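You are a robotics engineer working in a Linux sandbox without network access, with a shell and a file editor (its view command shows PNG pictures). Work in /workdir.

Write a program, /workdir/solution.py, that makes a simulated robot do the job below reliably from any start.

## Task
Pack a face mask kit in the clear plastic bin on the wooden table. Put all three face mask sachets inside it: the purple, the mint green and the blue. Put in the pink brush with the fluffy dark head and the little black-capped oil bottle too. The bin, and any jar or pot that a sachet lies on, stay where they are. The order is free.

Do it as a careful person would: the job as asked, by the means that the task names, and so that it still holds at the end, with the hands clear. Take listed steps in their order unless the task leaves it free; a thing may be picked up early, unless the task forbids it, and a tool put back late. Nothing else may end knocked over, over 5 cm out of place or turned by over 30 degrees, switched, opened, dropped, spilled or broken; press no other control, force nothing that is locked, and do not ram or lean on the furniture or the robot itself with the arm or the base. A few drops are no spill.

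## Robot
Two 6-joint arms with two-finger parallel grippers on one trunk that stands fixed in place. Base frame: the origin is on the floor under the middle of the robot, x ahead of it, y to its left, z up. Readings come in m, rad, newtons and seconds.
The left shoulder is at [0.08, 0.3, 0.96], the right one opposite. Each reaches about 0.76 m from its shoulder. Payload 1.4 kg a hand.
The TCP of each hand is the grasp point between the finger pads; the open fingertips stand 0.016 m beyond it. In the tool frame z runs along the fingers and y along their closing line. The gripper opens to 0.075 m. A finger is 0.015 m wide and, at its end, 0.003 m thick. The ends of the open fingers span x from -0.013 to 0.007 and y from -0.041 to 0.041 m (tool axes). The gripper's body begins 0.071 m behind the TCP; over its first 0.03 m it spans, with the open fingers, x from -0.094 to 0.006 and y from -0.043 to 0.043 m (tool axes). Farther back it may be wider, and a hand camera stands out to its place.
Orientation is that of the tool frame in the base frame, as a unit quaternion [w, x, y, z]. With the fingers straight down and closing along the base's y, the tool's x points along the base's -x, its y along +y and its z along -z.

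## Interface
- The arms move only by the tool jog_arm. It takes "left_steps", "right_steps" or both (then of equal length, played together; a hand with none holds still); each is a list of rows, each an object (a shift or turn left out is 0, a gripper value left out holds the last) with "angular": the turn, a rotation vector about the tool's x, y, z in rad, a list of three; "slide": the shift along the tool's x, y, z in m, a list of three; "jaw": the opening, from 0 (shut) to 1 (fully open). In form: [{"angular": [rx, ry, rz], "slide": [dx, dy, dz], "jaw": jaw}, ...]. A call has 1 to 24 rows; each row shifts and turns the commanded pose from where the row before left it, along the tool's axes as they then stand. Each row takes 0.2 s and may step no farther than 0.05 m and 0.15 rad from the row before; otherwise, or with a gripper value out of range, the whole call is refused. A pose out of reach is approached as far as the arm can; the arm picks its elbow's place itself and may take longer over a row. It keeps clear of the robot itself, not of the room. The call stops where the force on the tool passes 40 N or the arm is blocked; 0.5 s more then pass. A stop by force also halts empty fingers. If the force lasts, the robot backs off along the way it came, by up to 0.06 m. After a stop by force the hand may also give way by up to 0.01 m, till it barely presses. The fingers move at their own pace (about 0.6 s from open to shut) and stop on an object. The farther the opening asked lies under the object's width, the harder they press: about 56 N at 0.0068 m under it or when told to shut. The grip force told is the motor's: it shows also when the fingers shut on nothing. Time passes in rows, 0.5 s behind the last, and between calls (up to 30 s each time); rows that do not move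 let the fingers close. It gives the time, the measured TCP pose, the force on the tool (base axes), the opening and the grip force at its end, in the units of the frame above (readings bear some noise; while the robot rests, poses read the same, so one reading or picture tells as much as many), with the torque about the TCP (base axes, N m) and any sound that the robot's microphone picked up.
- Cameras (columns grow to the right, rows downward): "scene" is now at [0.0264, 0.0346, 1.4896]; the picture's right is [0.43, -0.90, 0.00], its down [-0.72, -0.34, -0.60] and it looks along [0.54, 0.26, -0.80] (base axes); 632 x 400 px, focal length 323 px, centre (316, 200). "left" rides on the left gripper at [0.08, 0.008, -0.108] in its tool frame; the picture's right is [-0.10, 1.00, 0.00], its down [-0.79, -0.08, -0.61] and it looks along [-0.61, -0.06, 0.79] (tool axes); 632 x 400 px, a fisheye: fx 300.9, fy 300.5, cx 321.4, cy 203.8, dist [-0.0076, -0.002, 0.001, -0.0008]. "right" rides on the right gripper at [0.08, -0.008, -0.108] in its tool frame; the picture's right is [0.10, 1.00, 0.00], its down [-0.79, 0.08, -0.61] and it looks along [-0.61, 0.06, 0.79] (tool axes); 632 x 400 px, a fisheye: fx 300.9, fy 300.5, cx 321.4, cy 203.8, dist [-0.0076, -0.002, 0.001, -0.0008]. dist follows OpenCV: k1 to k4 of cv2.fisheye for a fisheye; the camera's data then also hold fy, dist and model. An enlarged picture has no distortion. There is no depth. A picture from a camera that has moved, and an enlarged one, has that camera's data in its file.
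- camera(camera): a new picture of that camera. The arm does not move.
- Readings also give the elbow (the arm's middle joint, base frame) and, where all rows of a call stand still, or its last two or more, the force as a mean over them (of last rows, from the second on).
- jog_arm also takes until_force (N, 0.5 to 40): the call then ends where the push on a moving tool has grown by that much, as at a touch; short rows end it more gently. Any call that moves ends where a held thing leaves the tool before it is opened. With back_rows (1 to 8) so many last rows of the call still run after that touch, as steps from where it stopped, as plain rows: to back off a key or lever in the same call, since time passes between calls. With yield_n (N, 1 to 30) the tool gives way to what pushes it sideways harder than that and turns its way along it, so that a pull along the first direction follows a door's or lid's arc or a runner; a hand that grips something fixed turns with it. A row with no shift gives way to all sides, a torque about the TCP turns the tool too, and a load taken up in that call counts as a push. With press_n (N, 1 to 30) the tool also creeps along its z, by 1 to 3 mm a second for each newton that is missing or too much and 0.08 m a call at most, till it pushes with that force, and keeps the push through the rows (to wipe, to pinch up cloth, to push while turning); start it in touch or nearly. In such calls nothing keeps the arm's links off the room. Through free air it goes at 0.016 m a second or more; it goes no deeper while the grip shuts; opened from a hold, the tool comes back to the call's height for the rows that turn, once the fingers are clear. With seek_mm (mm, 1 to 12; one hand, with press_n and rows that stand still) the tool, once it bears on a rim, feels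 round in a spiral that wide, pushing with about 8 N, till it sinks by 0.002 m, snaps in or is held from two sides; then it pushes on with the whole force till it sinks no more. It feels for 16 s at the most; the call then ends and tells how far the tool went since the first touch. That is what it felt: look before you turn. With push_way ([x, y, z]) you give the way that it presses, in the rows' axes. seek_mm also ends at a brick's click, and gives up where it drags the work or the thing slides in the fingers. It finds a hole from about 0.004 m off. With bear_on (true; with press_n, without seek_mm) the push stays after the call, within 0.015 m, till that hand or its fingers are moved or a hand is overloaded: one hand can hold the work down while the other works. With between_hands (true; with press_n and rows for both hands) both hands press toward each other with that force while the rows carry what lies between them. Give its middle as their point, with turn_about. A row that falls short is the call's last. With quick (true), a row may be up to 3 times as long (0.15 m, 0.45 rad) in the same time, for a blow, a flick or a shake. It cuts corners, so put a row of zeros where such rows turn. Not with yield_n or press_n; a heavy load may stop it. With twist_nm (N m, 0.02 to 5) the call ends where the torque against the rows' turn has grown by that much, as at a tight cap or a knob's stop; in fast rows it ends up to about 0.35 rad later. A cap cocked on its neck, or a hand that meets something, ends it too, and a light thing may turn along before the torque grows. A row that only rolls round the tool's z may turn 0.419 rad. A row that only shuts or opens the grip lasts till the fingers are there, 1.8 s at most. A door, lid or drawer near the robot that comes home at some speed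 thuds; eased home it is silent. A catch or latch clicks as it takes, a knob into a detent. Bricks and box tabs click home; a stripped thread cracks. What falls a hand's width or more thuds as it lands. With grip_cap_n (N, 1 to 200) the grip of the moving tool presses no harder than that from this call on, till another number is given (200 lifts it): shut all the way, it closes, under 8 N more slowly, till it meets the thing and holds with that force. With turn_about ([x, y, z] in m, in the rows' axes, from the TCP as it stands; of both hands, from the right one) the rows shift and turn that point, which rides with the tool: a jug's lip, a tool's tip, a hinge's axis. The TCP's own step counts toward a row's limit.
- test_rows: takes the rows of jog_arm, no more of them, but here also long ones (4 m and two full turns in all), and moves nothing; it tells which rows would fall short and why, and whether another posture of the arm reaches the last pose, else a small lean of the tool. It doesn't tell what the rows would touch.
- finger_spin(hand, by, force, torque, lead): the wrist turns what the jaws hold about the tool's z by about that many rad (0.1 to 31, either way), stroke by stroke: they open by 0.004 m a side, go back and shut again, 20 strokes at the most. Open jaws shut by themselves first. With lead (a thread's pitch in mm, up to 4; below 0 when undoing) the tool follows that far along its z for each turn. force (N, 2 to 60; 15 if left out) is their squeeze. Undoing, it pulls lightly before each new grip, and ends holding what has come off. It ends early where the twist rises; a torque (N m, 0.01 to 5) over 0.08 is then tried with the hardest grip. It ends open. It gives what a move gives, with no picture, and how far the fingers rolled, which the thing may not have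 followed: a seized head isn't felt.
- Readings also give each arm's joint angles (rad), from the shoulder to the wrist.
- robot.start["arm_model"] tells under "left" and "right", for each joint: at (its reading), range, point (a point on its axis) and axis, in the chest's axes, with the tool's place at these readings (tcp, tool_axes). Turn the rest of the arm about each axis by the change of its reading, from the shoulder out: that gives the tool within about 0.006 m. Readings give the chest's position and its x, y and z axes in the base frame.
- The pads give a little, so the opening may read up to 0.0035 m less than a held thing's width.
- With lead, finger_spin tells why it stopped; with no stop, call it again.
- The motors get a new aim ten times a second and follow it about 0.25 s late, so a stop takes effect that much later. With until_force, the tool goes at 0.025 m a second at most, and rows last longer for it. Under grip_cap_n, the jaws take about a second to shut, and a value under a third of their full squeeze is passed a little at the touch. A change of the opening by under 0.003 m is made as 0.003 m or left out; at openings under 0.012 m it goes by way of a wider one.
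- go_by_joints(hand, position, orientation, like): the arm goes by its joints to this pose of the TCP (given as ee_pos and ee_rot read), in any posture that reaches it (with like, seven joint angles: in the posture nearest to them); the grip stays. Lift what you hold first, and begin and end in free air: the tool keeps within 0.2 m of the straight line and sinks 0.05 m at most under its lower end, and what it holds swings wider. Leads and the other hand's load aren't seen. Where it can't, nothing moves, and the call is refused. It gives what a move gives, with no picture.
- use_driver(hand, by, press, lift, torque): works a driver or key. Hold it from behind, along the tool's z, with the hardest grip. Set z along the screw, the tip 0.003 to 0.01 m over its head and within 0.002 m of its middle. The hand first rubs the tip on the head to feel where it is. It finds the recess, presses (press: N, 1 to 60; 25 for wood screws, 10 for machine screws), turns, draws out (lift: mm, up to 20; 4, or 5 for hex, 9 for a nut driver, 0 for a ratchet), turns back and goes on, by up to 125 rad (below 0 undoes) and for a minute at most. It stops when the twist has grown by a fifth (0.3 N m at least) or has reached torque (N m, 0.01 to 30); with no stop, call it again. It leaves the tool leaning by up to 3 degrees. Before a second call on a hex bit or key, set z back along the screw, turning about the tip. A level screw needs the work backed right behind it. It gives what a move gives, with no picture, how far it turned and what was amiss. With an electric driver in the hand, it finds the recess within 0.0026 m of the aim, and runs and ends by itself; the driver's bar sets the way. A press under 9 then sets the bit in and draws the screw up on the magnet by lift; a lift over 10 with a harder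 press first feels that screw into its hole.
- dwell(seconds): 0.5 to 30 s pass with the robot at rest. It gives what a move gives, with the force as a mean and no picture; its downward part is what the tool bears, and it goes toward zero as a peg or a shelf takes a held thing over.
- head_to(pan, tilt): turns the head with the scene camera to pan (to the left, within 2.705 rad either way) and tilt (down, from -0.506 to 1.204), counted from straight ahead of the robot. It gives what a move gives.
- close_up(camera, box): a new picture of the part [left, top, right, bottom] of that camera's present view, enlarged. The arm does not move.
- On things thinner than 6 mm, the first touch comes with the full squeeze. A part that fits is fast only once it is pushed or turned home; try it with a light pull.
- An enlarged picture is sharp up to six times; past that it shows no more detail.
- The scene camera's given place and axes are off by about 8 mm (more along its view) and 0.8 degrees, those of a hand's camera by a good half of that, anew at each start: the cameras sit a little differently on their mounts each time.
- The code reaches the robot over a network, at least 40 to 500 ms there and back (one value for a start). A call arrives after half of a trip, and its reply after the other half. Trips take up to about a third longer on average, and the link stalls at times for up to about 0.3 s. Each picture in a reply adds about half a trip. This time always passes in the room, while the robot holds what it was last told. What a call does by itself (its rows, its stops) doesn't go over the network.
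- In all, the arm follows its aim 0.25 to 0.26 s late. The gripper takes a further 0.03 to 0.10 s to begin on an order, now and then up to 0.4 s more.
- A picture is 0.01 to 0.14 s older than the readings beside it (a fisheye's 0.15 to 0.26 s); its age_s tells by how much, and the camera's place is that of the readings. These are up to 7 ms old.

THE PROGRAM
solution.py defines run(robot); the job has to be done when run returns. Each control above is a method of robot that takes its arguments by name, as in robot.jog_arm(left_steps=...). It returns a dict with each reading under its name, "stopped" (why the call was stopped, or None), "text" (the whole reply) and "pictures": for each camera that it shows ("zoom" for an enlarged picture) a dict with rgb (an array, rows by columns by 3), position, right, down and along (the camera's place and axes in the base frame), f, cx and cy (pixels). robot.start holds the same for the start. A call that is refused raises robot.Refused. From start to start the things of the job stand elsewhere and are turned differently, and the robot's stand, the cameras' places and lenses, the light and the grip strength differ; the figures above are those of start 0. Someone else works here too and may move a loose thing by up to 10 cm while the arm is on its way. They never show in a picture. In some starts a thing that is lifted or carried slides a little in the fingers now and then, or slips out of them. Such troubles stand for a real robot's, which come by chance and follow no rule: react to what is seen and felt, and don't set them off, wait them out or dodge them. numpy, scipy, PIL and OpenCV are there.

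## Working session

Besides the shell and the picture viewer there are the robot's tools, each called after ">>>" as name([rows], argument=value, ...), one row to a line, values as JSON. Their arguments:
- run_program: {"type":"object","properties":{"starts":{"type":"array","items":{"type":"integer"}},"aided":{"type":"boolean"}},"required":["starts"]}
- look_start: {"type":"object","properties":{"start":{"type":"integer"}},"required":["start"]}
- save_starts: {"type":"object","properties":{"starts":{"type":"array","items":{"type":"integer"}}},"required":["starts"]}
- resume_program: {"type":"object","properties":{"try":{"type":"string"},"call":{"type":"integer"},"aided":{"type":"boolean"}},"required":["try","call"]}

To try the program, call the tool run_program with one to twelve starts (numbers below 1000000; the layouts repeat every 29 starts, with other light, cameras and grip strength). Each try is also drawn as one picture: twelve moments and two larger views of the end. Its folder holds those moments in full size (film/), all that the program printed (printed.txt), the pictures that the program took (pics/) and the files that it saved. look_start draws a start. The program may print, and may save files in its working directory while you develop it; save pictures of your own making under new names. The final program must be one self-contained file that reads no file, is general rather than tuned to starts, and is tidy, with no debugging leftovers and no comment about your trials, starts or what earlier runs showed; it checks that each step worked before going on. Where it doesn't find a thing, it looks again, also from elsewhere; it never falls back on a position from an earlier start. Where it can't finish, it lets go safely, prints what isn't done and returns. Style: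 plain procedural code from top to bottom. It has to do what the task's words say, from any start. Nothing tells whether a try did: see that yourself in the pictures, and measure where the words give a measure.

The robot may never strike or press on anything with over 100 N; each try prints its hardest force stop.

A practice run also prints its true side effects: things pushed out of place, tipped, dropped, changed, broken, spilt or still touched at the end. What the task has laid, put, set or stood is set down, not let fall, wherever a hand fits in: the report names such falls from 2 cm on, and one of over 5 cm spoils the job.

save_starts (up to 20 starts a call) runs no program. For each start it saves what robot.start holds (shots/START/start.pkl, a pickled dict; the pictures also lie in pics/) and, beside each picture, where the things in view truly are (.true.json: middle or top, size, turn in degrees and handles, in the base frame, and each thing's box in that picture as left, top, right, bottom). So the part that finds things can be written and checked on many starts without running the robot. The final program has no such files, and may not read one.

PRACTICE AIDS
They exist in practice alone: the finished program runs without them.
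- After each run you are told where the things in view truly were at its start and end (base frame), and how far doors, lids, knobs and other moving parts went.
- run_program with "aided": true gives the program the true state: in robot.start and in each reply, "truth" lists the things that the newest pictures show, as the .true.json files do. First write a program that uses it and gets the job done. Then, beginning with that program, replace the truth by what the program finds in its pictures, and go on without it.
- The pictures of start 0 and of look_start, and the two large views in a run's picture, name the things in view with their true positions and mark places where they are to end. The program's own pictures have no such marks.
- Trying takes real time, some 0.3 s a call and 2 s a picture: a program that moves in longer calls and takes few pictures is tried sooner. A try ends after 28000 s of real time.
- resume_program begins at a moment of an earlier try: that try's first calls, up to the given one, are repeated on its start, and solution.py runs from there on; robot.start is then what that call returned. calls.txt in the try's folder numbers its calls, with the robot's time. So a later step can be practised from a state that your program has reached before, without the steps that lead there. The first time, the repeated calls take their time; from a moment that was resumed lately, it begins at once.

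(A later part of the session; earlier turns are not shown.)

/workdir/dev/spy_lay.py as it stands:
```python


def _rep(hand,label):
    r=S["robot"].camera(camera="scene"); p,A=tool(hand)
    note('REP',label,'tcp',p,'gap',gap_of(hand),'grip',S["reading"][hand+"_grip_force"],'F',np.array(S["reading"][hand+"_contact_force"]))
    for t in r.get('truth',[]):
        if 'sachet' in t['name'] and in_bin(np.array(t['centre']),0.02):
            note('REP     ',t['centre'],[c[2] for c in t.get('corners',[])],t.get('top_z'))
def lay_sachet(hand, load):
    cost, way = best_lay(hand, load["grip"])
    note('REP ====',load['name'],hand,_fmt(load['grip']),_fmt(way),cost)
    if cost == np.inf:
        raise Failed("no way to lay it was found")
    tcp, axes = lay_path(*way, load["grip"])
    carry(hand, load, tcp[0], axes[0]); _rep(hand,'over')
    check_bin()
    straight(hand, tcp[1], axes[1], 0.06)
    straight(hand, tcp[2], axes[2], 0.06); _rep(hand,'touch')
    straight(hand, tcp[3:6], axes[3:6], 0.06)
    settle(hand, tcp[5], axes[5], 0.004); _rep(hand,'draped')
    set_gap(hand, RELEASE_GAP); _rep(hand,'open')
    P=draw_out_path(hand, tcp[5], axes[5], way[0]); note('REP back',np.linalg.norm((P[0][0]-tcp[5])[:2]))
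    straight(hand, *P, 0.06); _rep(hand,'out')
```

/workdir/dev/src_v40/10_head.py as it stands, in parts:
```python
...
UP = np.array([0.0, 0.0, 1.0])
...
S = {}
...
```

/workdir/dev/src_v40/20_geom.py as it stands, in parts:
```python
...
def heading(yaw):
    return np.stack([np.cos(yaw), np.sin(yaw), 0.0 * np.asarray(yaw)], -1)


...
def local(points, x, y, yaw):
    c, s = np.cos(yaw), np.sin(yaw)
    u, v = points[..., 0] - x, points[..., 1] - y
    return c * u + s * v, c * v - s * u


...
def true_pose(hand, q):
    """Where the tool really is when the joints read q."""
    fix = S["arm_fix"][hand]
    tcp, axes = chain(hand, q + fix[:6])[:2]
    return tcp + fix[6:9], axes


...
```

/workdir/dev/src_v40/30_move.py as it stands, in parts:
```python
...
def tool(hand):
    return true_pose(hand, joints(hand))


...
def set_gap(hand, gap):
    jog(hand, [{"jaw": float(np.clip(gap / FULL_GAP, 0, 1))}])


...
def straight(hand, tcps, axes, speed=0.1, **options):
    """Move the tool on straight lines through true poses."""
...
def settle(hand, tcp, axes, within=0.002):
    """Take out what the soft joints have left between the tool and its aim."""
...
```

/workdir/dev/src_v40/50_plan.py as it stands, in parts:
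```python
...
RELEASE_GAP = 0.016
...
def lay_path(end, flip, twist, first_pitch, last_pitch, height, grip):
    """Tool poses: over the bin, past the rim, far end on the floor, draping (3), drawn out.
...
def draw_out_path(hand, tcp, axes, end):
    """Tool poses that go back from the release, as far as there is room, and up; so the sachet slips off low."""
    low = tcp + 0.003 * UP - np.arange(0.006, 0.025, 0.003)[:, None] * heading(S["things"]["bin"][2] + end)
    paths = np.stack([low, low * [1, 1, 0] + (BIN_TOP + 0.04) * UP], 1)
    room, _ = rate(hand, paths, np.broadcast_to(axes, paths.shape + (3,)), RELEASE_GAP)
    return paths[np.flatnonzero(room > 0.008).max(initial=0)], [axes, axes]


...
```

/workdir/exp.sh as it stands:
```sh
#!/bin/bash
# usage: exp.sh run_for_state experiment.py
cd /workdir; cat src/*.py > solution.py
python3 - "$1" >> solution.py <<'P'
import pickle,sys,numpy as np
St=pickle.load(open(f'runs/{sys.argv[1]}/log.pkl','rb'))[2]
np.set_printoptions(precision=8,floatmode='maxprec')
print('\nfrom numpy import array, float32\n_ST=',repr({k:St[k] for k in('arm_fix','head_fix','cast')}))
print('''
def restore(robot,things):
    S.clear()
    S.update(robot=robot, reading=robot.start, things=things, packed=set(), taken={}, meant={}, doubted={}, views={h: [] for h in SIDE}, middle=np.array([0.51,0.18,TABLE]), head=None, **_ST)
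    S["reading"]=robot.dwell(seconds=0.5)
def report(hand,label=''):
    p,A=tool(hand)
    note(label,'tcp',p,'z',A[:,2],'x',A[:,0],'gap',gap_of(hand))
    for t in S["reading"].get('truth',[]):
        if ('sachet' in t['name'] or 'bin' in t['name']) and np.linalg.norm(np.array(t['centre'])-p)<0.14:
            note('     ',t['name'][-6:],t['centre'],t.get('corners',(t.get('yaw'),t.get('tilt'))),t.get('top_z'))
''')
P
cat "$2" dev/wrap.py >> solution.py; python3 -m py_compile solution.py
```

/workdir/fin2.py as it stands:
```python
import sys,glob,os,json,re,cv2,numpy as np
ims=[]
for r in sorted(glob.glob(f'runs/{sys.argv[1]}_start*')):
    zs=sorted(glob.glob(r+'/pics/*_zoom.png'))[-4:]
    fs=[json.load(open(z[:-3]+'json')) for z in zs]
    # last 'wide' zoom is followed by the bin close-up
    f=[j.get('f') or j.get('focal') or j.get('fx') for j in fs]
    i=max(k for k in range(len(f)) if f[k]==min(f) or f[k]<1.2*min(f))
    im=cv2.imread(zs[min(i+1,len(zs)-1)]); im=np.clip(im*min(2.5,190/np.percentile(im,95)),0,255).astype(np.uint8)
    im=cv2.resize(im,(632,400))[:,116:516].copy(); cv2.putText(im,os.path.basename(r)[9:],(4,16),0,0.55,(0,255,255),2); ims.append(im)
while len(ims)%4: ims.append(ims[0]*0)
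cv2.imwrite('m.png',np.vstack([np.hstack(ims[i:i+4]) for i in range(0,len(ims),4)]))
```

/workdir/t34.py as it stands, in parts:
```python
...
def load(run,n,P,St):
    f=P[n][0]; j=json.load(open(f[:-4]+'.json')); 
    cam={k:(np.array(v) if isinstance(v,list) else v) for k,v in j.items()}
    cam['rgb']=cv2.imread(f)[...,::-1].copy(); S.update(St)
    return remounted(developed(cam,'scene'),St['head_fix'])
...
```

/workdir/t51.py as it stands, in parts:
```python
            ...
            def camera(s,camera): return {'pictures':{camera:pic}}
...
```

```bash
cd /workdir && python3 fin2.py 042
```

```text
(no output)
```

View /workdir/m.png

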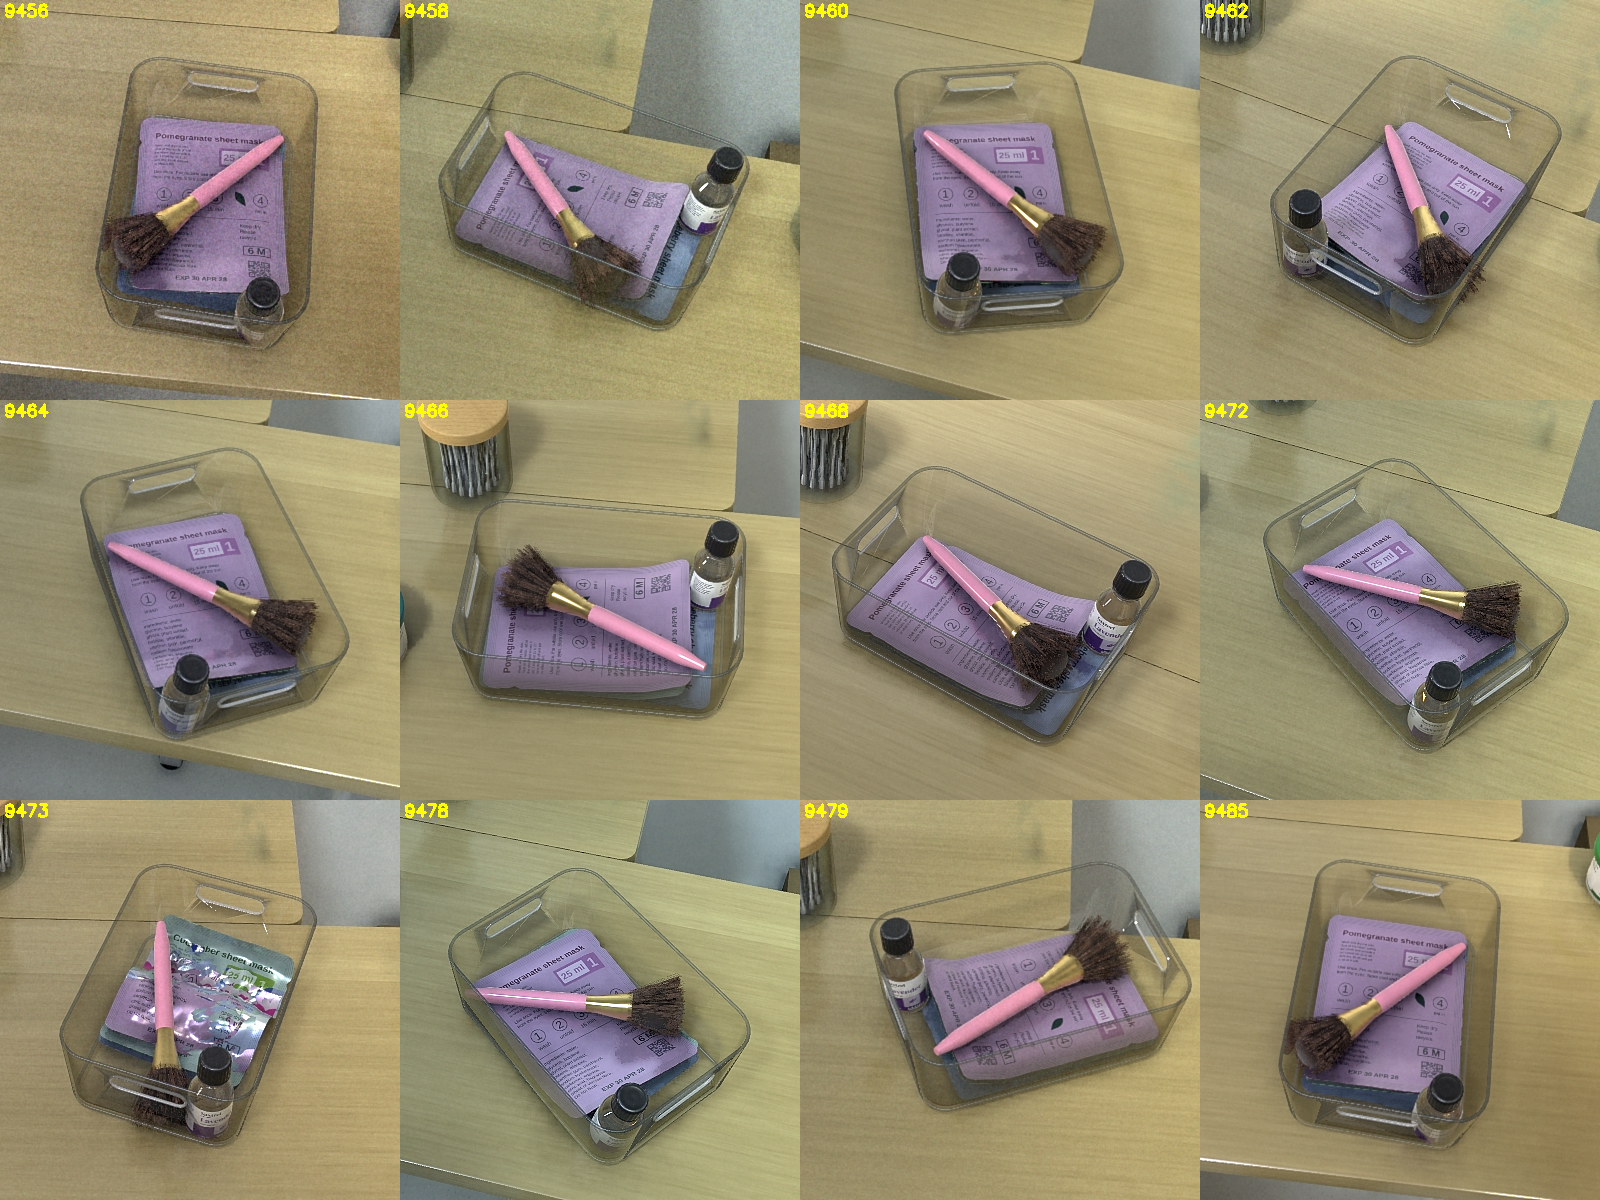

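```bash
cd /workdir && ls runs/042_start9473/pics/*.png | sed 's/.*\///' | tail -30 | tr '\n' ' '; echo; tail -62 runs/042_start9473/calls.txt | tr '\n' ';' | sed 's/jog_arm/j/g'; python3 - <<'E'
import glob,cv2,numpy as np
def tile(f):
    im=cv2.imread(f); im=np.clip(im*min(2.5,190/np.percentile(im,95)),0,255).astype(np.uint8); im=cv2.resize(im,(400,253)); cv2.putText(im,f[14:18]+' '+f.split('/')[-1],(4,16),0,0.55,(0,255,255),2); return im
A=sorted(glob.glob('runs/042_start9473/pics/*.png'))[-16:]
cv2.imwrite('m.png',np.vstack([np.hstack([tile(f) for f in A[i:i+4]]) for i in range(0,16,4)]))
E
```

```text
096_zoom.png 097_zoom.png 102_right.png 113_zoom.png 123_zoom.png 124_zoom.png 129_right.png 138_zoom.png 157_zoom.png 158_zoom.png 159_zoom.png 163_left.png 176_zoom.png 185_zoom.png 186_zoom.png 187_zoom.png 191_right.png 201_zoom.png 209_zoom.png 210_zoom.png 211_zoom.png 216_left.png 220_zoom.png 221_zoom.png 222_zoom.png 226_left.png 237_zoom.png 253_zoom.png 254_zoom.png 255_zoom.png 
158 311.5 s j;159 312.7 s dwell;160 312.9 s camera;161 315.2 s j;162 316.1 s j;163 318.4 s j;164 319.2 s j;165 323.0 s j;166 326.2 s j;167 329.5 s j;168 330.4 s j;169 330.5 s close_up;170 332.7 s j;171 335.2 s j;172 338.5 s j;173 339.6 s j;174 342.0 s j;175 346.1 s j;176 346.3 s close_up;177 346.6 s close_up;178 348.0 s close_up;179 350.0 s j;180 353.7 s j;181 354.9 s dwell;182 355.1 s camera;183 356.3 s j;184 359.4 s j;185 362.9 s j;186 363.0 s close_up;187 363.3 s close_up;188 364.7 s close_up;189 366.7 s j;190 370.4 s j;191 371.6 s dwell;192 371.7 s camera;193 374.5 s j;194 375.3 s j;195 376.7 s j;196 379.4 s j;197 382.2 s j;198 386.0 s j;199 386.9 s j;200 387.8 s j;201 388.6 s j;202 388.8 s close_up;203 391.0 s j;204 392.3 s j;205 393.2 s j;206 394.2 s j;207 395.1 s j;208 395.9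 s j;209 396.8 s j;210 397.7 s j;211 398.5 s j;212 399.4 s j;213 400.3 s j;214 401.4 s j;215 404.9 s j;216 410.3 s j;217 410.5 s close_up;218 410.8 s close_up;219 412.0 s close_up;
```

View /workdir/m.png

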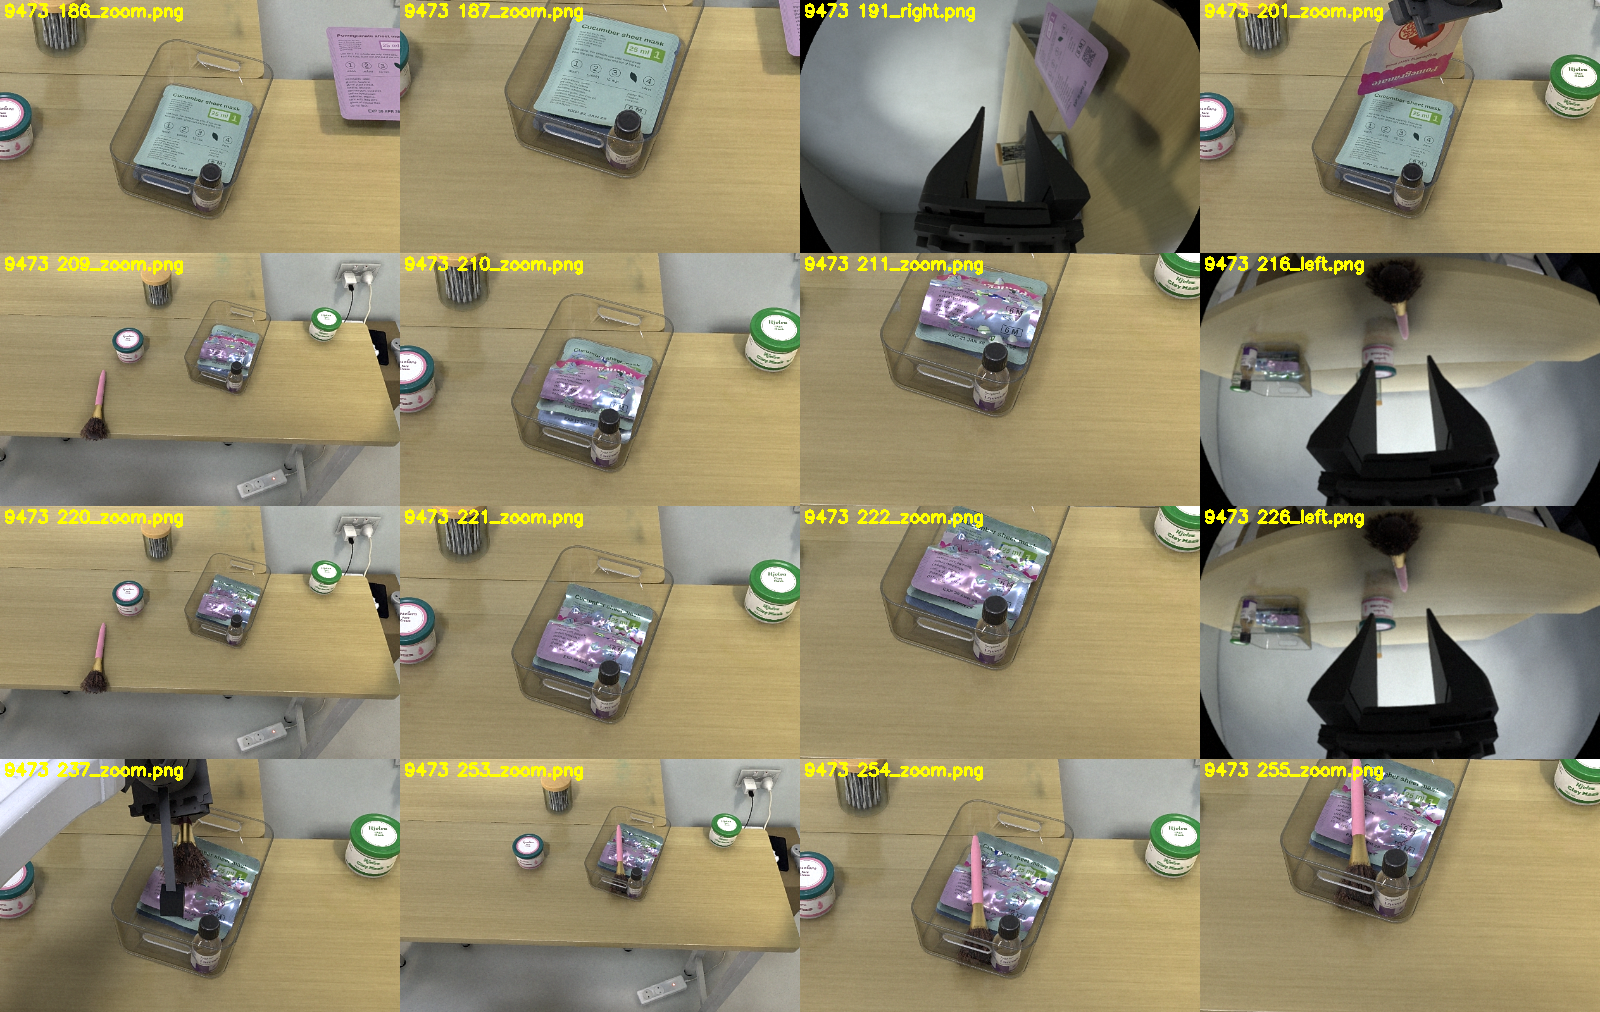

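```bash
cd /workdir && cp solution.py dev/solution_v42.py && rm -rf dev/src_v42 && cp -r src dev/src_v42 && cat > dev/peek.py <<'E'
import numpy as np
def run(robot):
    s=robot.start
    print({k:s[k] for k in s if k.startswith('right') and 'elbow' not in k})
    r=robot.camera(camera="scene"); robot.camera(camera="right"); robot.camera(camera="left")
    for t in r.get('truth',[]):
        if 'sachet' in t['name']: print(t['centre'],t.get('corners'))
    c=r['pictures']['scene']; d=np.array([0.576,-0.05,0.86])-c['position']
    u=c['cx']+c['f']*(d@c['right'])/(d@c['along']); v=c['cy']+c['f']*(d@c['down'])/(d@c['along'])
    robot.close_up(camera="scene",box=[int(u-80),int(v-50),int(u+80),int(v+50)])
E
cp dev/peek.py solution.py
```

```text
(no output)
```

>>> resume_program(try="042_start9473", call=171, aided=true)

```text
start 9473: the program ran to its end; ended at 336 s after 4 calls; force stops 0; side effects: mask pomegranate is still touched; picture: runs/043_start9473/film.png
truly, at the start (base frame, m): face mask sachet middle [0.66, -0.281, 0.855], turned -90.0 degrees; clear organiser bin middle [0.576, -0.05, 0.837], turned -109.0 degrees; face mask sachet middle [0.76, 0.129, 0.897], turned -90.0 degrees; face mask sachet middle [0.58, 0.179, 0.855], turned -90.0 degrees; makeup brush middle [0.438, 0.226, 0.816], turned -175.0 degrees; oil dropper bottle middle [0.47, -0.251, 0.84], turned -90.0 degrees; lid middle [0.47, -0.251, 0.874], turned -90.0 degrees; lid middle [0.58, 0.179, 0.848], turned -90.0 degrees; face cream jar middle [0.58, 0.179, 0.825], turned -90.0 degrees; lid middle [0.66, -0.281, 0.848], turned -90.0 degrees; clay mask jar middle [0.66, -0.281, 0.825], turned -90.0 degrees; cotton bud pot middle [0.76, 0.129, 0.847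], turned -90.0 degrees
truly, at the end (base frame, m): face mask sachet middle [0.627, -0.059, 0.89]; clear organiser bin middle [0.576, -0.049, 0.837], turned -109.0 degrees; face mask sachet middle [0.584, -0.054, 0.815]; face mask sachet middle [0.583, -0.054, 0.806]; makeup brush middle [0.438, 0.226, 0.816], turned -175.0 degrees; oil dropper bottle middle [0.485, -0.065, 0.845], turned -74.0 degrees; lid middle [0.478, -0.064, 0.878], turned -74.0 degrees; lid middle [0.58, 0.179, 0.848], turned -91.0 degrees; cotton bud pot middle [0.76, 0.129, 0.847], turned -90.0 degrees; face cream jar middle [0.58, 0.179, 0.825], turned -91.0 degrees
{'right_ee_pos': [0.6101, -0.0541, 0.9597], 'right_ee_rot': [0.28, -0.592, 0.732, -0.186], 'right_contact_force': [-8.2, -5.9, -1.9], 'right_torque': [-0.02, 0.02, 0.09], 'right_finger_gap': 0.0019, 'right_grip_force': 10.4, 'right_joint angles': [0.553, 0.984, 0.0, 0.623, 0.902, 1.854, -0.901], "right joints allow a turn about the tool's z of": [0.349, -1.047]}
[0.627, -0.059, 0.89] [[0.641, -0.003, 0.886], [0.62, 0.002, 0.82], [0.599, -0.118, 0.956], [0.636, -0.115, 0.879]]
[0.584, -0.054, 0.815] [[0.674, -0.02, 0.809], [0.527, 0.021, 0.831], [0.498, -0.088, 0.834], [0.644, -0.129, 0.811]]
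[0.583, -0.054, 0.806] [[0.674, -0.023, 0.808], [0.524, 0.022, 0.804], [0.492, -0.087, 0.806], [0.641, -0.131, 0.805]]
```

>>> resume_program(try="042_start9473", call=172, aided=true)

```text
start 9473: the program ran to its end; ended at 340 s after 4 calls; force stops 0; side effects: mask pomegranate is still touched; mask blueberry does not stay where it was left; picture: runs/044_start9473/film.png
truly, at the start (base frame, m): face mask sachet middle [0.66, -0.281, 0.855], turned -90.0 degrees; clear organiser bin middle [0.576, -0.05, 0.837], turned -109.0 degrees; face mask sachet middle [0.76, 0.129, 0.897], turned -90.0 degrees; face mask sachet middle [0.58, 0.179, 0.855], turned -90.0 degrees; makeup brush middle [0.438, 0.226, 0.816], turned -175.0 degrees; oil dropper bottle middle [0.47, -0.251, 0.84], turned -90.0 degrees; lid middle [0.47, -0.251, 0.874], turned -90.0 degrees; lid middle [0.58, 0.179, 0.848], turned -90.0 degrees; face cream jar middle [0.58, 0.179, 0.825], turned -90.0 degrees; lid middle [0.66, -0.281, 0.848], turned -90.0 degrees; clay mask jar middle [0.66, -0.281, 0.825], turned -90.0 degrees; cotton bud pot middle [0.76, 0.129, 0.847], turned -90.0 degrees
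truly, at the end (base frame, m): face mask sachet middle [0.589, -0.05, 0.832]; clear organiser bin middle [0.576, -0.049, 0.837], turned -109.0 degrees; face mask sachet middle [0.59, -0.053, 0.817]; face mask sachet middle [0.589, -0.053, 0.813]; makeup brush middle [0.438, 0.226, 0.816], turned -175.0 degrees; oil dropper bottle middle [0.49, -0.061, 0.843], turned -65.0 degrees; lid middle [0.49, -0.061, 0.877], turned -65.0 degrees; lid middle [0.58, 0.179, 0.848], turned -91.0 degrees; face cream jar middle [0.58, 0.179, 0.825], turned -91.0 degrees; cotton bud pot middle [0.76, 0.129, 0.847], turned -90.0 degrees; lid middle [0.66, -0.281, 0.848], turned -90.0 degrees
{'right_ee_pos': [0.5497, -0.0328, 0.8589], 'right_ee_rot': [0.218, -0.595, 0.765, -0.116], 'right_contact_force': [-6.8, -5.6, 1.0], 'right_torque': [-0.1, -0.04, 0.03], 'right_finger_gap': 0.0019, 'right_grip_force': 10.8, 'right_joint angles': [0.614, 0.929, 0.0, 1.033, 0.721, 1.777, -0.756], "right joints allow a turn about the tool's z of": [2.793, -1.222]}
[0.587, -0.049, 0.826] [[0.645, -0.007, 0.815], [0.559, 0.014, 0.865], [0.526, -0.094, 0.853], [0.614, -0.114, 0.811]]
[0.587, -0.053, 0.817] [[0.677, -0.021, 0.818], [0.529, 0.022, 0.828], [0.497, -0.087, 0.826], [0.644, -0.129, 0.817]]
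[0.586, -0.053, 0.808] [[0.676, -0.023, 0.809], [0.529, 0.024, 0.805], [0.495, -0.084, 0.807], [0.642, -0.13, 0.809]]
```

```bash
cd /workdir && cp dev/solution_v42.py solution.py; ls runs | tail -3; ls runs/043*/pics runs/044*/pics
```

```text
042_start9485
043_start9473
044_start9473
runs/043_start9473/pics:
209_scene.json
209_scene.png
210_right.json
210_right.png
211_left.json
211_left.png
212_zoom.json
212_zoom.png

runs/044_start9473/pics:
210_scene.json
210_scene.png
211_right.json
211_right.png
212_left.json
212_left.png
213_zoom.json
213_zoom.png
```

```bash
cd /workdir && python3 - <<'E'
import glob,cv2,numpy as np
def tile(f):
    im=cv2.imread(f); im=np.clip(im*min(2.5,190/np.percentile(im,95)),0,255).astype(np.uint8); im=cv2.resize(im,(632,400)); cv2.putText(im,f[5:8]+' '+f.split('/')[-1],(4,16),0,0.55,(0,255,255),2); return im
R=[[glob.glob(f'runs/{r}_*/pics/*_{k}.png')[0] for k in ('zoom','right')] for r in ('043','044')]
cv2.imwrite('m.png',np.vstack([np.hstack([tile(f) for f in A]) for A in R]))
E
```

```text
(no output)
```

View /workdir/m.png

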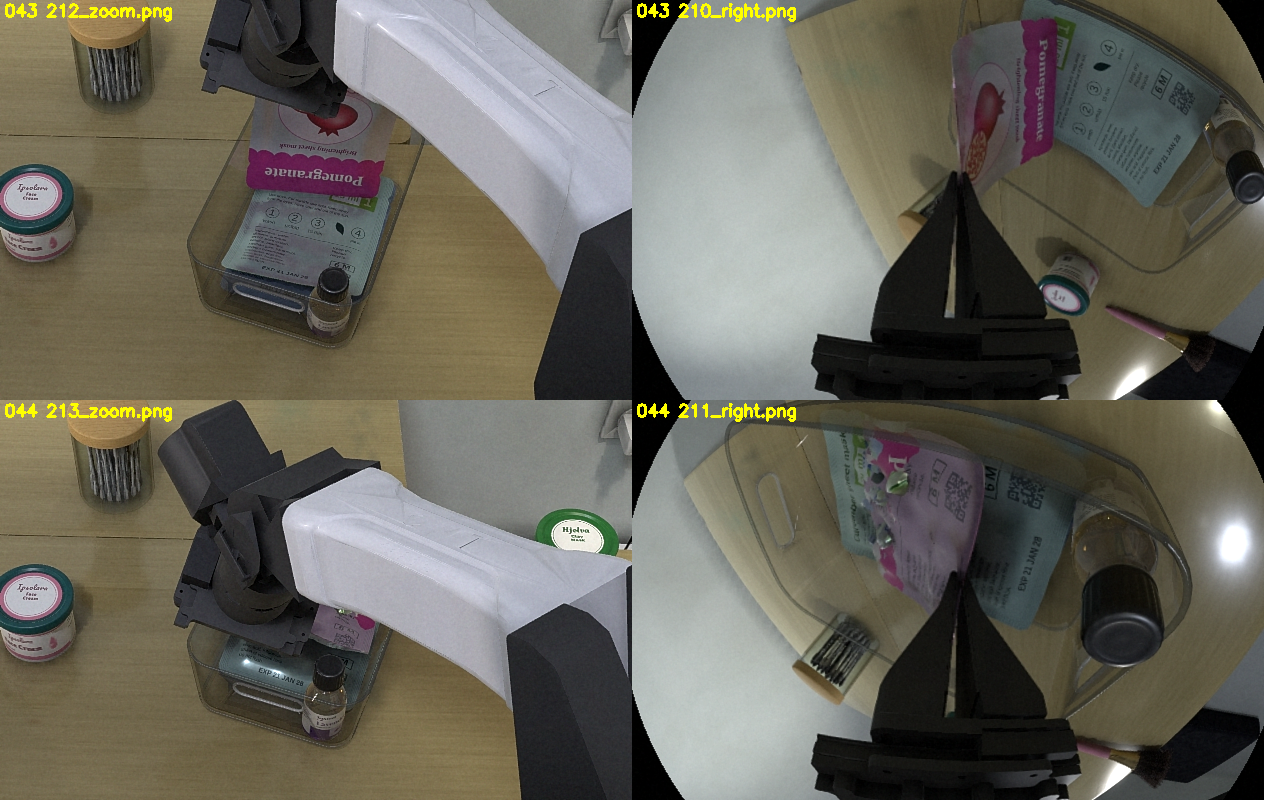

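```bash
cd /workdir && cat > t65.py <<'E'
import sys,glob,pickle,re,numpy as np
from t62 import M,S
np.set_printoptions(precision=0,suppress=True,linewidth=220)
for r in sorted(sum([glob.glob(f'runs/{a}_*') for a in sys.argv[1:]],[])):
    T0,L,St=pickle.load(open(r+'/log.pkl','rb')); S.update(St)
    heads=re.findall(r'REP ==== (\w+) (\w+) \(([^)]*)\) \(([^)]*)\)',open(r+'/log.txt').read())
    reps=[i for i,l in enumerate(L) if l[2].endswith('_rep')]
    for k,(name,hand,g,w) in enumerate(heads):
        w=np.array(w.split(','),float); g=np.array(g.split(','),float)
        for j,lab in ((0,'over'),(1,'touch')):
            i=reps[5*k+j]; tr=L[i][3]['truth']; b=[t for t in tr if 'bin' in t['name']]
            b=St['things']['bin'].copy(); b[2]+=w[0]
            rd=[l[3] for l in L[:i] if l[1]=='jog_arm'][-1]; p=M.true_pose(hand,np.delete(rd[hand+'_joint angles'],2))[0]
            t=max([t for t in tr if 'sachet' in t['name'] and np.linalg.norm(np.array(t['centre'])-p)<0.1],key=lambda t:t['centre'][2])
            f=lambda P:np.stack([*M.local(np.array(P),*b),np.array(P)[...,2]-0.803],-1)*1e3
            c=f(t['corners']); c=c[np.argsort(c[:,2])]
            if j: print(r[-4:],name[:4],hand[0],f'sk{np.degrees(g[0]):4.0f} sg{g[1]:2.0f} tw{w[2]:5.2f} p{np.degrees(w[3]):.0f}',lab,'tcp',f(p),'mid',f(t['centre']),'low',c[0],c[1],'top v',c[2:,1].mean().round())
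E
python3 t65.py 038 039
```

```text
9379 blue l sk  30 sg-1 tw 0.75 p55 touch tcp [ 21.  -1. 135.] mid [36.  4. 77.] low [47. 60. 17.] [ 51. -53.  18.] top v 3.0
9379 mint l sk -45 sg 1 tw-0.75 p55 touch tcp [ 30.   1. 141.] mid [52. -7. 81.] low [ 62. -67.  25.] [75. 46. 38.] top v -1.0
9379 purp r sk -15 sg 1 tw-0.75 p55 touch tcp [ 34.  17. 150.] mid [64.  1. 88.] low [86. 56. 12.] [ 91. -57.  16.] top v 2.0
9382 blue l sk -15 sg 1 tw-0.75 p55 touch tcp [ 17.  -2. 140.] mid [35. -3. 82.] low [60. 50.  6.] [ 58. -63.  11.] top v 2.0
9382 mint l sk  15 sg-1 tw 0.75 p55 touch tcp [ 30.   1. 143.] mid [50.  8. 81.] low [ 67. -48.  22.] [54. 64. 39.] top v 6.0
9382 purp l sk  15 sg-1 tw 0.75 p55 touch tcp [ 30.  16. 145.] mid [54. 11. 83.] low [60. 68. 58.] [ 79. -43.  59.] top v 6.0
9371 blue l sk  30 sg-1 tw 0.75 p55 touch tcp [ 21. -12. 135.] mid [55.  3. 73.] low [83. 62.  2.] [ 90. -51.   2.] top v 0.0
9371 mint l sk -30 sg 1 tw-0.75 p55 touch tcp [ 32.  29. 140.] mid [57. 16. 87.] low [ 92. -32.  47.] [93. 77. 77.] top v 3.0
9371 purp r sk -15 sg 1 tw-0.75 p55 touch tcp [ 31.  18. 153.] mid [54.  6. 95.] low [ 78. -49.  19.] [75. 64. 21.] top v 4.0
9379 blue l sk  31 sg-1 tw 0.75 p55 touch tcp [ 22.   1. 134.] mid [43.  5. 75.] low [67. 62.  2.] [ 69. -51.   2.] top v 4.0
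9379 mint l sk -45 sg 1 tw-0.75 p55 touch tcp [ 30.   2. 139.] mid [53. -1. 80.] low [72. 58.  6.] [ 73. -55.  20.] top v -4.0
9379 purp r sk -15 sg 1 tw-0.75 p55 touch tcp [ 34.  18. 149.] mid [57. -2. 92.] low [85. 49. 15.] [ 80. -63.  21.] top v 3.0
9382 blue l sk -15 sg 1 tw-0.75 p55 touch tcp [ 14.  -1. 137.] mid [32. -3. 80.] low [57. 48.  2.] [ 52. -65.   8.] top v 1.0
9382 mint l sk  15 sg-1 tw 0.75 p55 touch tcp [ 30.   3. 142.] mid [57.  7. 80.] low [ 78. -47.  38.] [65. 65. 56.] top v 5.0
9382 purp l sk  15 sg-1 tw 0.75 p55 touch tcp [ 31.  15. 142.] mid [57.  9. 82.] low [69. 67. 58.] [ 81. -46.  59.] top v 7.0
9385 blue l sk -15 sg 1 tw-0.75 p55 touch tcp [ 17.  -1. 134.] mid [39. -2. 79.] low [62. 55.  5.] [ 65. -58.   6.] top v -2.0
9385 mint l sk -16 sg 1 tw-0.75 p55 touch tcp [ 29.   9. 141.] mid [50. -7. 82.] low [71. 48.  6.] [ 70. -64.   7.] top v -6.0
9385 purp l sk  -0 sg 1 tw-0.75 p55 touch tcp [ 30.  13. 146.] mid [49. -3. 90.] low [71. 53. 14.] [ 71. -60.  16.] top v -2.0
```

```bash
cd /workdir && cat src/*.py dev/spy_lay.py dev/wrap.py > solution.py && python3 -m py_compile solution.py && echo ok
```

```text
ok
```

>>> run_program(starts=[9473,9456], aided=true)

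```text
start 9473: the program ran to its end; ended at 415 s after 231 calls; force stops 0; side effects: none; picture: runs/045_start9473/film.png
truly, at the start (base frame, m): face mask sachet middle [0.66, -0.281, 0.855], turned -90.0 degrees; clear organiser bin middle [0.576, -0.05, 0.837], turned -109.0 degrees; face mask sachet middle [0.76, 0.129, 0.897], turned -90.0 degrees; face mask sachet middle [0.58, 0.179, 0.855], turned -90.0 degrees; makeup brush middle [0.438, 0.226, 0.816], turned -175.0 degrees; oil dropper bottle middle [0.47, -0.251, 0.84], turned -90.0 degrees; lid middle [0.47, -0.251, 0.874], turned -90.0 degrees; lid middle [0.58, 0.179, 0.848], turned -90.0 degrees; face cream jar middle [0.58, 0.179, 0.825], turned -90.0 degrees; lid middle [0.66, -0.281, 0.848], turned -90.0 degrees; clay mask jar middle [0.66, -0.281, 0.825], turned -90.0 degrees; cotton bud pot middle [0.76, 0.129, 0.847], turned -90.0 degrees
truly, at the end (base frame, m): face mask sachet middle [0.584, -0.053, 0.816]; clear organiser bin middle [0.574, -0.049, 0.837], turned -109.0 degrees; face mask sachet middle [0.583, -0.054, 0.812]; face mask sachet middle [0.583, -0.052, 0.806]; makeup brush middle [0.572, -0.027, 0.835], turned 170.0 degrees; oil dropper bottle middle [0.483, -0.065, 0.844], turned -86.0 degrees; lid middle [0.658, -0.281, 0.848], turned -89.0 degrees; clay mask jar middle [0.658, -0.281, 0.825], turned -89.0 degrees
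brush: the brush is not seen where it was
The kit is packed.

start 9456: the program ran to its end; ended at 380 s after 215 calls; force stops 0; side effects: none; picture: runs/045_start9456/film.png
truly, at the start (base frame, m): face mask sachet middle [0.56, -0.234, 0.855], turned -90.0 degrees; clear organiser bin middle [0.395, -0.036, 0.837], turned -94.0 degrees; face mask sachet middle [0.66, 0.176, 0.897], turned -90.0 degrees; face mask sachet middle [0.48, 0.226, 0.855], turned -90.0 degrees; makeup brush middle [0.358, 0.131, 0.816], turned -178.0 degrees; oil dropper bottle middle [0.37, -0.204, 0.84], turned -90.0 degrees; lid middle [0.37, -0.204, 0.874], turned -90.0 degrees; lid middle [0.48, 0.226, 0.848], turned -90.0 degrees; face cream jar middle [0.48, 0.226, 0.825], turned -90.0 degrees; lid middle [0.56, -0.234, 0.848], turned -90.0 degrees; clay mask jar middle [0.56, -0.234, 0.825], turned -90.0 degrees; cotton bud pot middle [0.66, 0.176, 0.847], turned -90.0 degrees
truly, at the end (base frame, m): face mask sachet middle [0.406, -0.037, 0.816]; clear organiser bin middle [0.395, -0.036, 0.837], turned -94.0 degrees; face mask sachet middle [0.405, -0.037, 0.812]; face mask sachet middle [0.404, -0.036, 0.806]; makeup brush middle [0.409, -0.03, 0.829], turned 139.0 degrees; oil dropper bottle middle [0.311, -0.074, 0.844], turned -78.0 degrees; lid middle [0.561, -0.234, 0.848], turned -90.0 degrees; clay mask jar middle [0.561, -0.234, 0.825], turned -90.0 degrees; lid middle [0.307, -0.073, 0.879], turned -78.0 degrees
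The kit is packed.
```

```bash
cd /workdir && cp dev/solution_v42.py solution.py; python3 t65.py 045; grep -h "REP ====" runs/045_start9473/log.txt; grep -h -A3 "REP touch" runs/045_start9473/log.txt | tail -4 | cut -c1-150;  grep -h -A3 "REP over" runs/045_start9473/log.txt | tail -4| cut -c1-150; tail -1 runs/045_start9473/log.txt; grep search_bin runs/045_start9473/log.txt | tail -4 | cut -c1-70
```

```text
9456 blue r sk  15 sg-1 tw 0.75 p55 touch tcp [ 20.   1. 136.] mid [45. -6. 76.] low [ 67. -60.  18.] [58. 52. 18.] top v -7.0
9456 mint l sk  -0 sg 1 tw-0.75 p55 touch tcp [ 33.   2. 141.] mid [59.  5. 80.] low [77. 62.  5.] [ 81. -51.   5.] top v 5.0
9456 purp r sk  -0 sg-1 tw 0.75 p55 touch tcp [ 32.   3. 141.] mid [52. -2. 84.] low [76. 54. 10.] [ 74. -60.  10.] top v -1.0
9473 blue r sk  15 sg-1 tw 0.75 p55 touch tcp [ 21. -15. 148.] mid [39.  2. 87.] low [ 57. -53.  10.] [55. 60. 12.] top v -1.0
9473 mint l sk  15 sg-1 tw-0.75 p35 touch tcp [  6.  15. 126.] mid [39.  6. 74.] low [75. 63.  6.] [ 79. -49.   6.] top v 5.0
9473 purp r sk  15 sg-1 tw 0.75 p55 touch tcp [ 33.   5. 156.] mid [54.  0. 94.] low [78. 54. 18.] [ 72. -59.  21.] top v 4.0
REP ==== blue right (0.2653, -1, -0.01358) (3.142, 1, 0.75, 0.9599, 1.344, 0.044) 0.5382
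REP ==== mint left (0.2609, -1, 0.01431) (3.142, 1, -0.75, 0.6109, 1.152, 0.044) 0.3088
REP ==== purple right (0.2631, -1, 0.0002587) (3.142, 1, 0.75, 0.9599, 1.152, 0.044) 0.3175
REP touch tcp [ 0.6084 -0.0571  0.9586] gap 0.0019 grip 11 F [-10.9  -7.8  -2.2]
REP      [0.627, -0.068, 0.897] [0.821, 0.966, 0.968, 0.824] 0.97
REP      [0.585, -0.053, 0.815] [0.81, 0.829, 0.833, 0.811] 0.836
REP      [0.584, -0.053, 0.806] [0.804, 0.804, 0.806, 0.807] 0.808
REP over tcp [ 0.5677 -0.0801  1.047 ] gap 0.0019 grip 11.4 F [4.8 2.5 2.9]
REP      [0.59, -0.074, 0.986] [0.914, 0.909, 1.054, 1.058] 1.06
REP      [0.585, -0.053, 0.815] [0.81, 0.829, 0.833, 0.811] 0.836
REP      [0.584, -0.053, 0.806] [0.804, 0.804, 0.806, 0.807] 0.808
cpu 91.19 fix {left:[ 0.0022  0.0081  0.0177  0.0264  0.0136 -0.0027  0.0088 -0.0036  0.0089  0.0027 -0.0003  0.0034 -0.0085 -0.0028 -0.0032], right:[-0.0034 -0.0008  0.0045 -0.0137 -0.0299  0.0273 -0.0025 -0.0077  0.0032 -0.0029 -0.0001 -0.0026 -0.0048  0.0008  0.0029]} [ 0.005  -0.002  -0.0093 -0.0047  0.0033  0.0035]
#162 search_bin [] ([ 0.5771 -0.0513  2.8161], [ 0.6302  0.999   0.876
#190 search_bin [] ([ 0.5758 -0.0509  2.8156], [ 0.5278  0.9989  0.927
#199 search_bin [] ([ 0.5758 -0.0511  2.8192], [ 0.5321  0.9983  0.918
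#230 search_bin [] ([ 0.5757 -0.051   2.814 ], [ 0.2413  0.9987  0.936
```

```bash
cd /workdir && cat > dev/e_lay.py <<'E'

ERR=@ERR@; VAR='@VAR@'
def rep(label,b):
    r=S["robot"].camera(camera="scene"); p=tool('right')[0]
    f=lambda P:np.round(np.stack([*local(np.array(P),*b),np.array(P)[...,2]-0.803],-1)*1e3).astype(int).tolist()
    ts=sorted([t for t in r['truth'] if 'sachet' in t['name']],key=lambda t:-t['centre'][2])
    print(label,'tcp',f(p),'mid',f(ts[0]['centre']),sorted(f(ts[0]['corners']),key=lambda c:c[2]),[f(t['centre']) for t in ts[1:]] if label=='end' else '')
def run(robot):
    hand='right'
    restore(robot,{'bin':np.array([0.5758,-0.0511,2.8192]),'bottle':(np.array([0.483,-0.065,0.845]),UP)})
    S['packed']={'blue','mint','bottle'}
    way=(np.pi,1,0.75,0.9599,1.152,0.044); grip=(0.2631,-1,0.0003)
    b=S['things']['bin']+[0,0,np.pi]; left=heading(b[2]+np.pi/2); ahead=heading(b[2])
    tcp,axes=lay_path(*way,grip)
    if VAR=='old' and not ERR: print(tool(hand)[0]-tcp[0]); rep('over',b)
    tcp=tcp+ERR*left
    if ERR: straight(hand,tcp[0],axes[0])
    straight(hand, tcp[1], axes[1], 0.06)
    if VAR=='old':
        straight(hand, tcp[2], axes[2], 0.06)
    if VAR.startswith('wig'):
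        hover=tcp[2]+0.02*UP; a=float(VAR[3:])/1000
        straight(hand, hover, axes[2], 0.06); rep('hover',b)
        if a:
            straight(hand, hover+a*left, axes[2], 0.06); straight(hand, hover-a*left, axes[2], 0.06)
        straight(hand, tcp[2], axes[2], 0.06)
    rep('touch',b)
    straight(hand, tcp[3:6], axes[3:6], 0.06)
    settle(hand, tcp[5], axes[5], 0.004)
    set_gap(hand, RELEASE_GAP)
    straight(hand, *draw_out_path(hand, tcp[5], axes[5], way[0]), 0.06); rep('end',b)
E
cat > el.sh <<'E'
#!/bin/bash
cd /workdir; sed "s/@ERR@/$2/; s/@VAR@/$1/" dev/${3:-e_lay}.py > dev/e_tmp.py; ./exp.sh 045_start9473 dev/e_tmp.py
E
chmod +x el.sh; ./el.sh old 0
```

```text
(no output)
```

>>> resume_program(try="042_start9473", call=169, aided=true)

```text
start 9473: the program ran to its end; ended at 345 s after 10 calls; force stops 0; side effects: none; picture: runs/046_start9473/film.png
truly, at the start (base frame, m): face mask sachet middle [0.66, -0.281, 0.855], turned -90.0 degrees; clear organiser bin middle [0.576, -0.05, 0.837], turned -109.0 degrees; face mask sachet middle [0.76, 0.129, 0.897], turned -90.0 degrees; face mask sachet middle [0.58, 0.179, 0.855], turned -90.0 degrees; makeup brush middle [0.438, 0.226, 0.816], turned -175.0 degrees; oil dropper bottle middle [0.47, -0.251, 0.84], turned -90.0 degrees; lid middle [0.47, -0.251, 0.874], turned -90.0 degrees; lid middle [0.58, 0.179, 0.848], turned -90.0 degrees; face cream jar middle [0.58, 0.179, 0.825], turned -90.0 degrees; lid middle [0.66, -0.281, 0.848], turned -90.0 degrees; clay mask jar middle [0.66, -0.281, 0.825], turned -90.0 degrees; cotton bud pot middle [0.76, 0.129, 0.847], turned -90.0 degrees
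truly, at the end (base frame, m): face mask sachet middle [0.598, -0.053, 0.829]; clear organiser bin middle [0.576, -0.049, 0.837], turned -109.0 degrees; face mask sachet middle [0.604, -0.056, 0.836]; face mask sachet middle [0.591, -0.054, 0.813]; makeup brush middle [0.438, 0.226, 0.816], turned -175.0 degrees; oil dropper bottle middle [0.488, -0.065, 0.843], turned -68.0 degrees; lid middle [0.488, -0.065, 0.877], turned -68.0 degrees; lid middle [0.58, 0.179, 0.848], turned -91.0 degrees; face cream jar middle [0.58, 0.179, 0.825], turned -91.0 degrees; lid middle [0.66, -0.281, 0.848], turned -90.0 degrees; cotton bud pot middle [0.76, 0.129, 0.847], turned -90.0 degrees; clay mask jar middle [0.66, -0.281, 0.825], turned -90.0 degrees
[0.00092889 0.00043359 0.00255736]
over tcp [0, -30, 244] mid [12, -12, 172] [[57, -31, 89], [-25, 44, 103], [44, -73, 237], [-38, 4, 251]] 
touch tcp [32, 4, 159] mid [50, 8, 87] [[25, 64, 18], [77, -43, 75], [47, 66, 84], [44, -57, 153]] 
end tcp [-56, 0, 92] mid [28, 5, 33] [[87, -48, 21], [78, 65, 22], [-10, 62, 86], [-3, -51, 91]] [[20, 6, 26], [14, 3, 10]]
```

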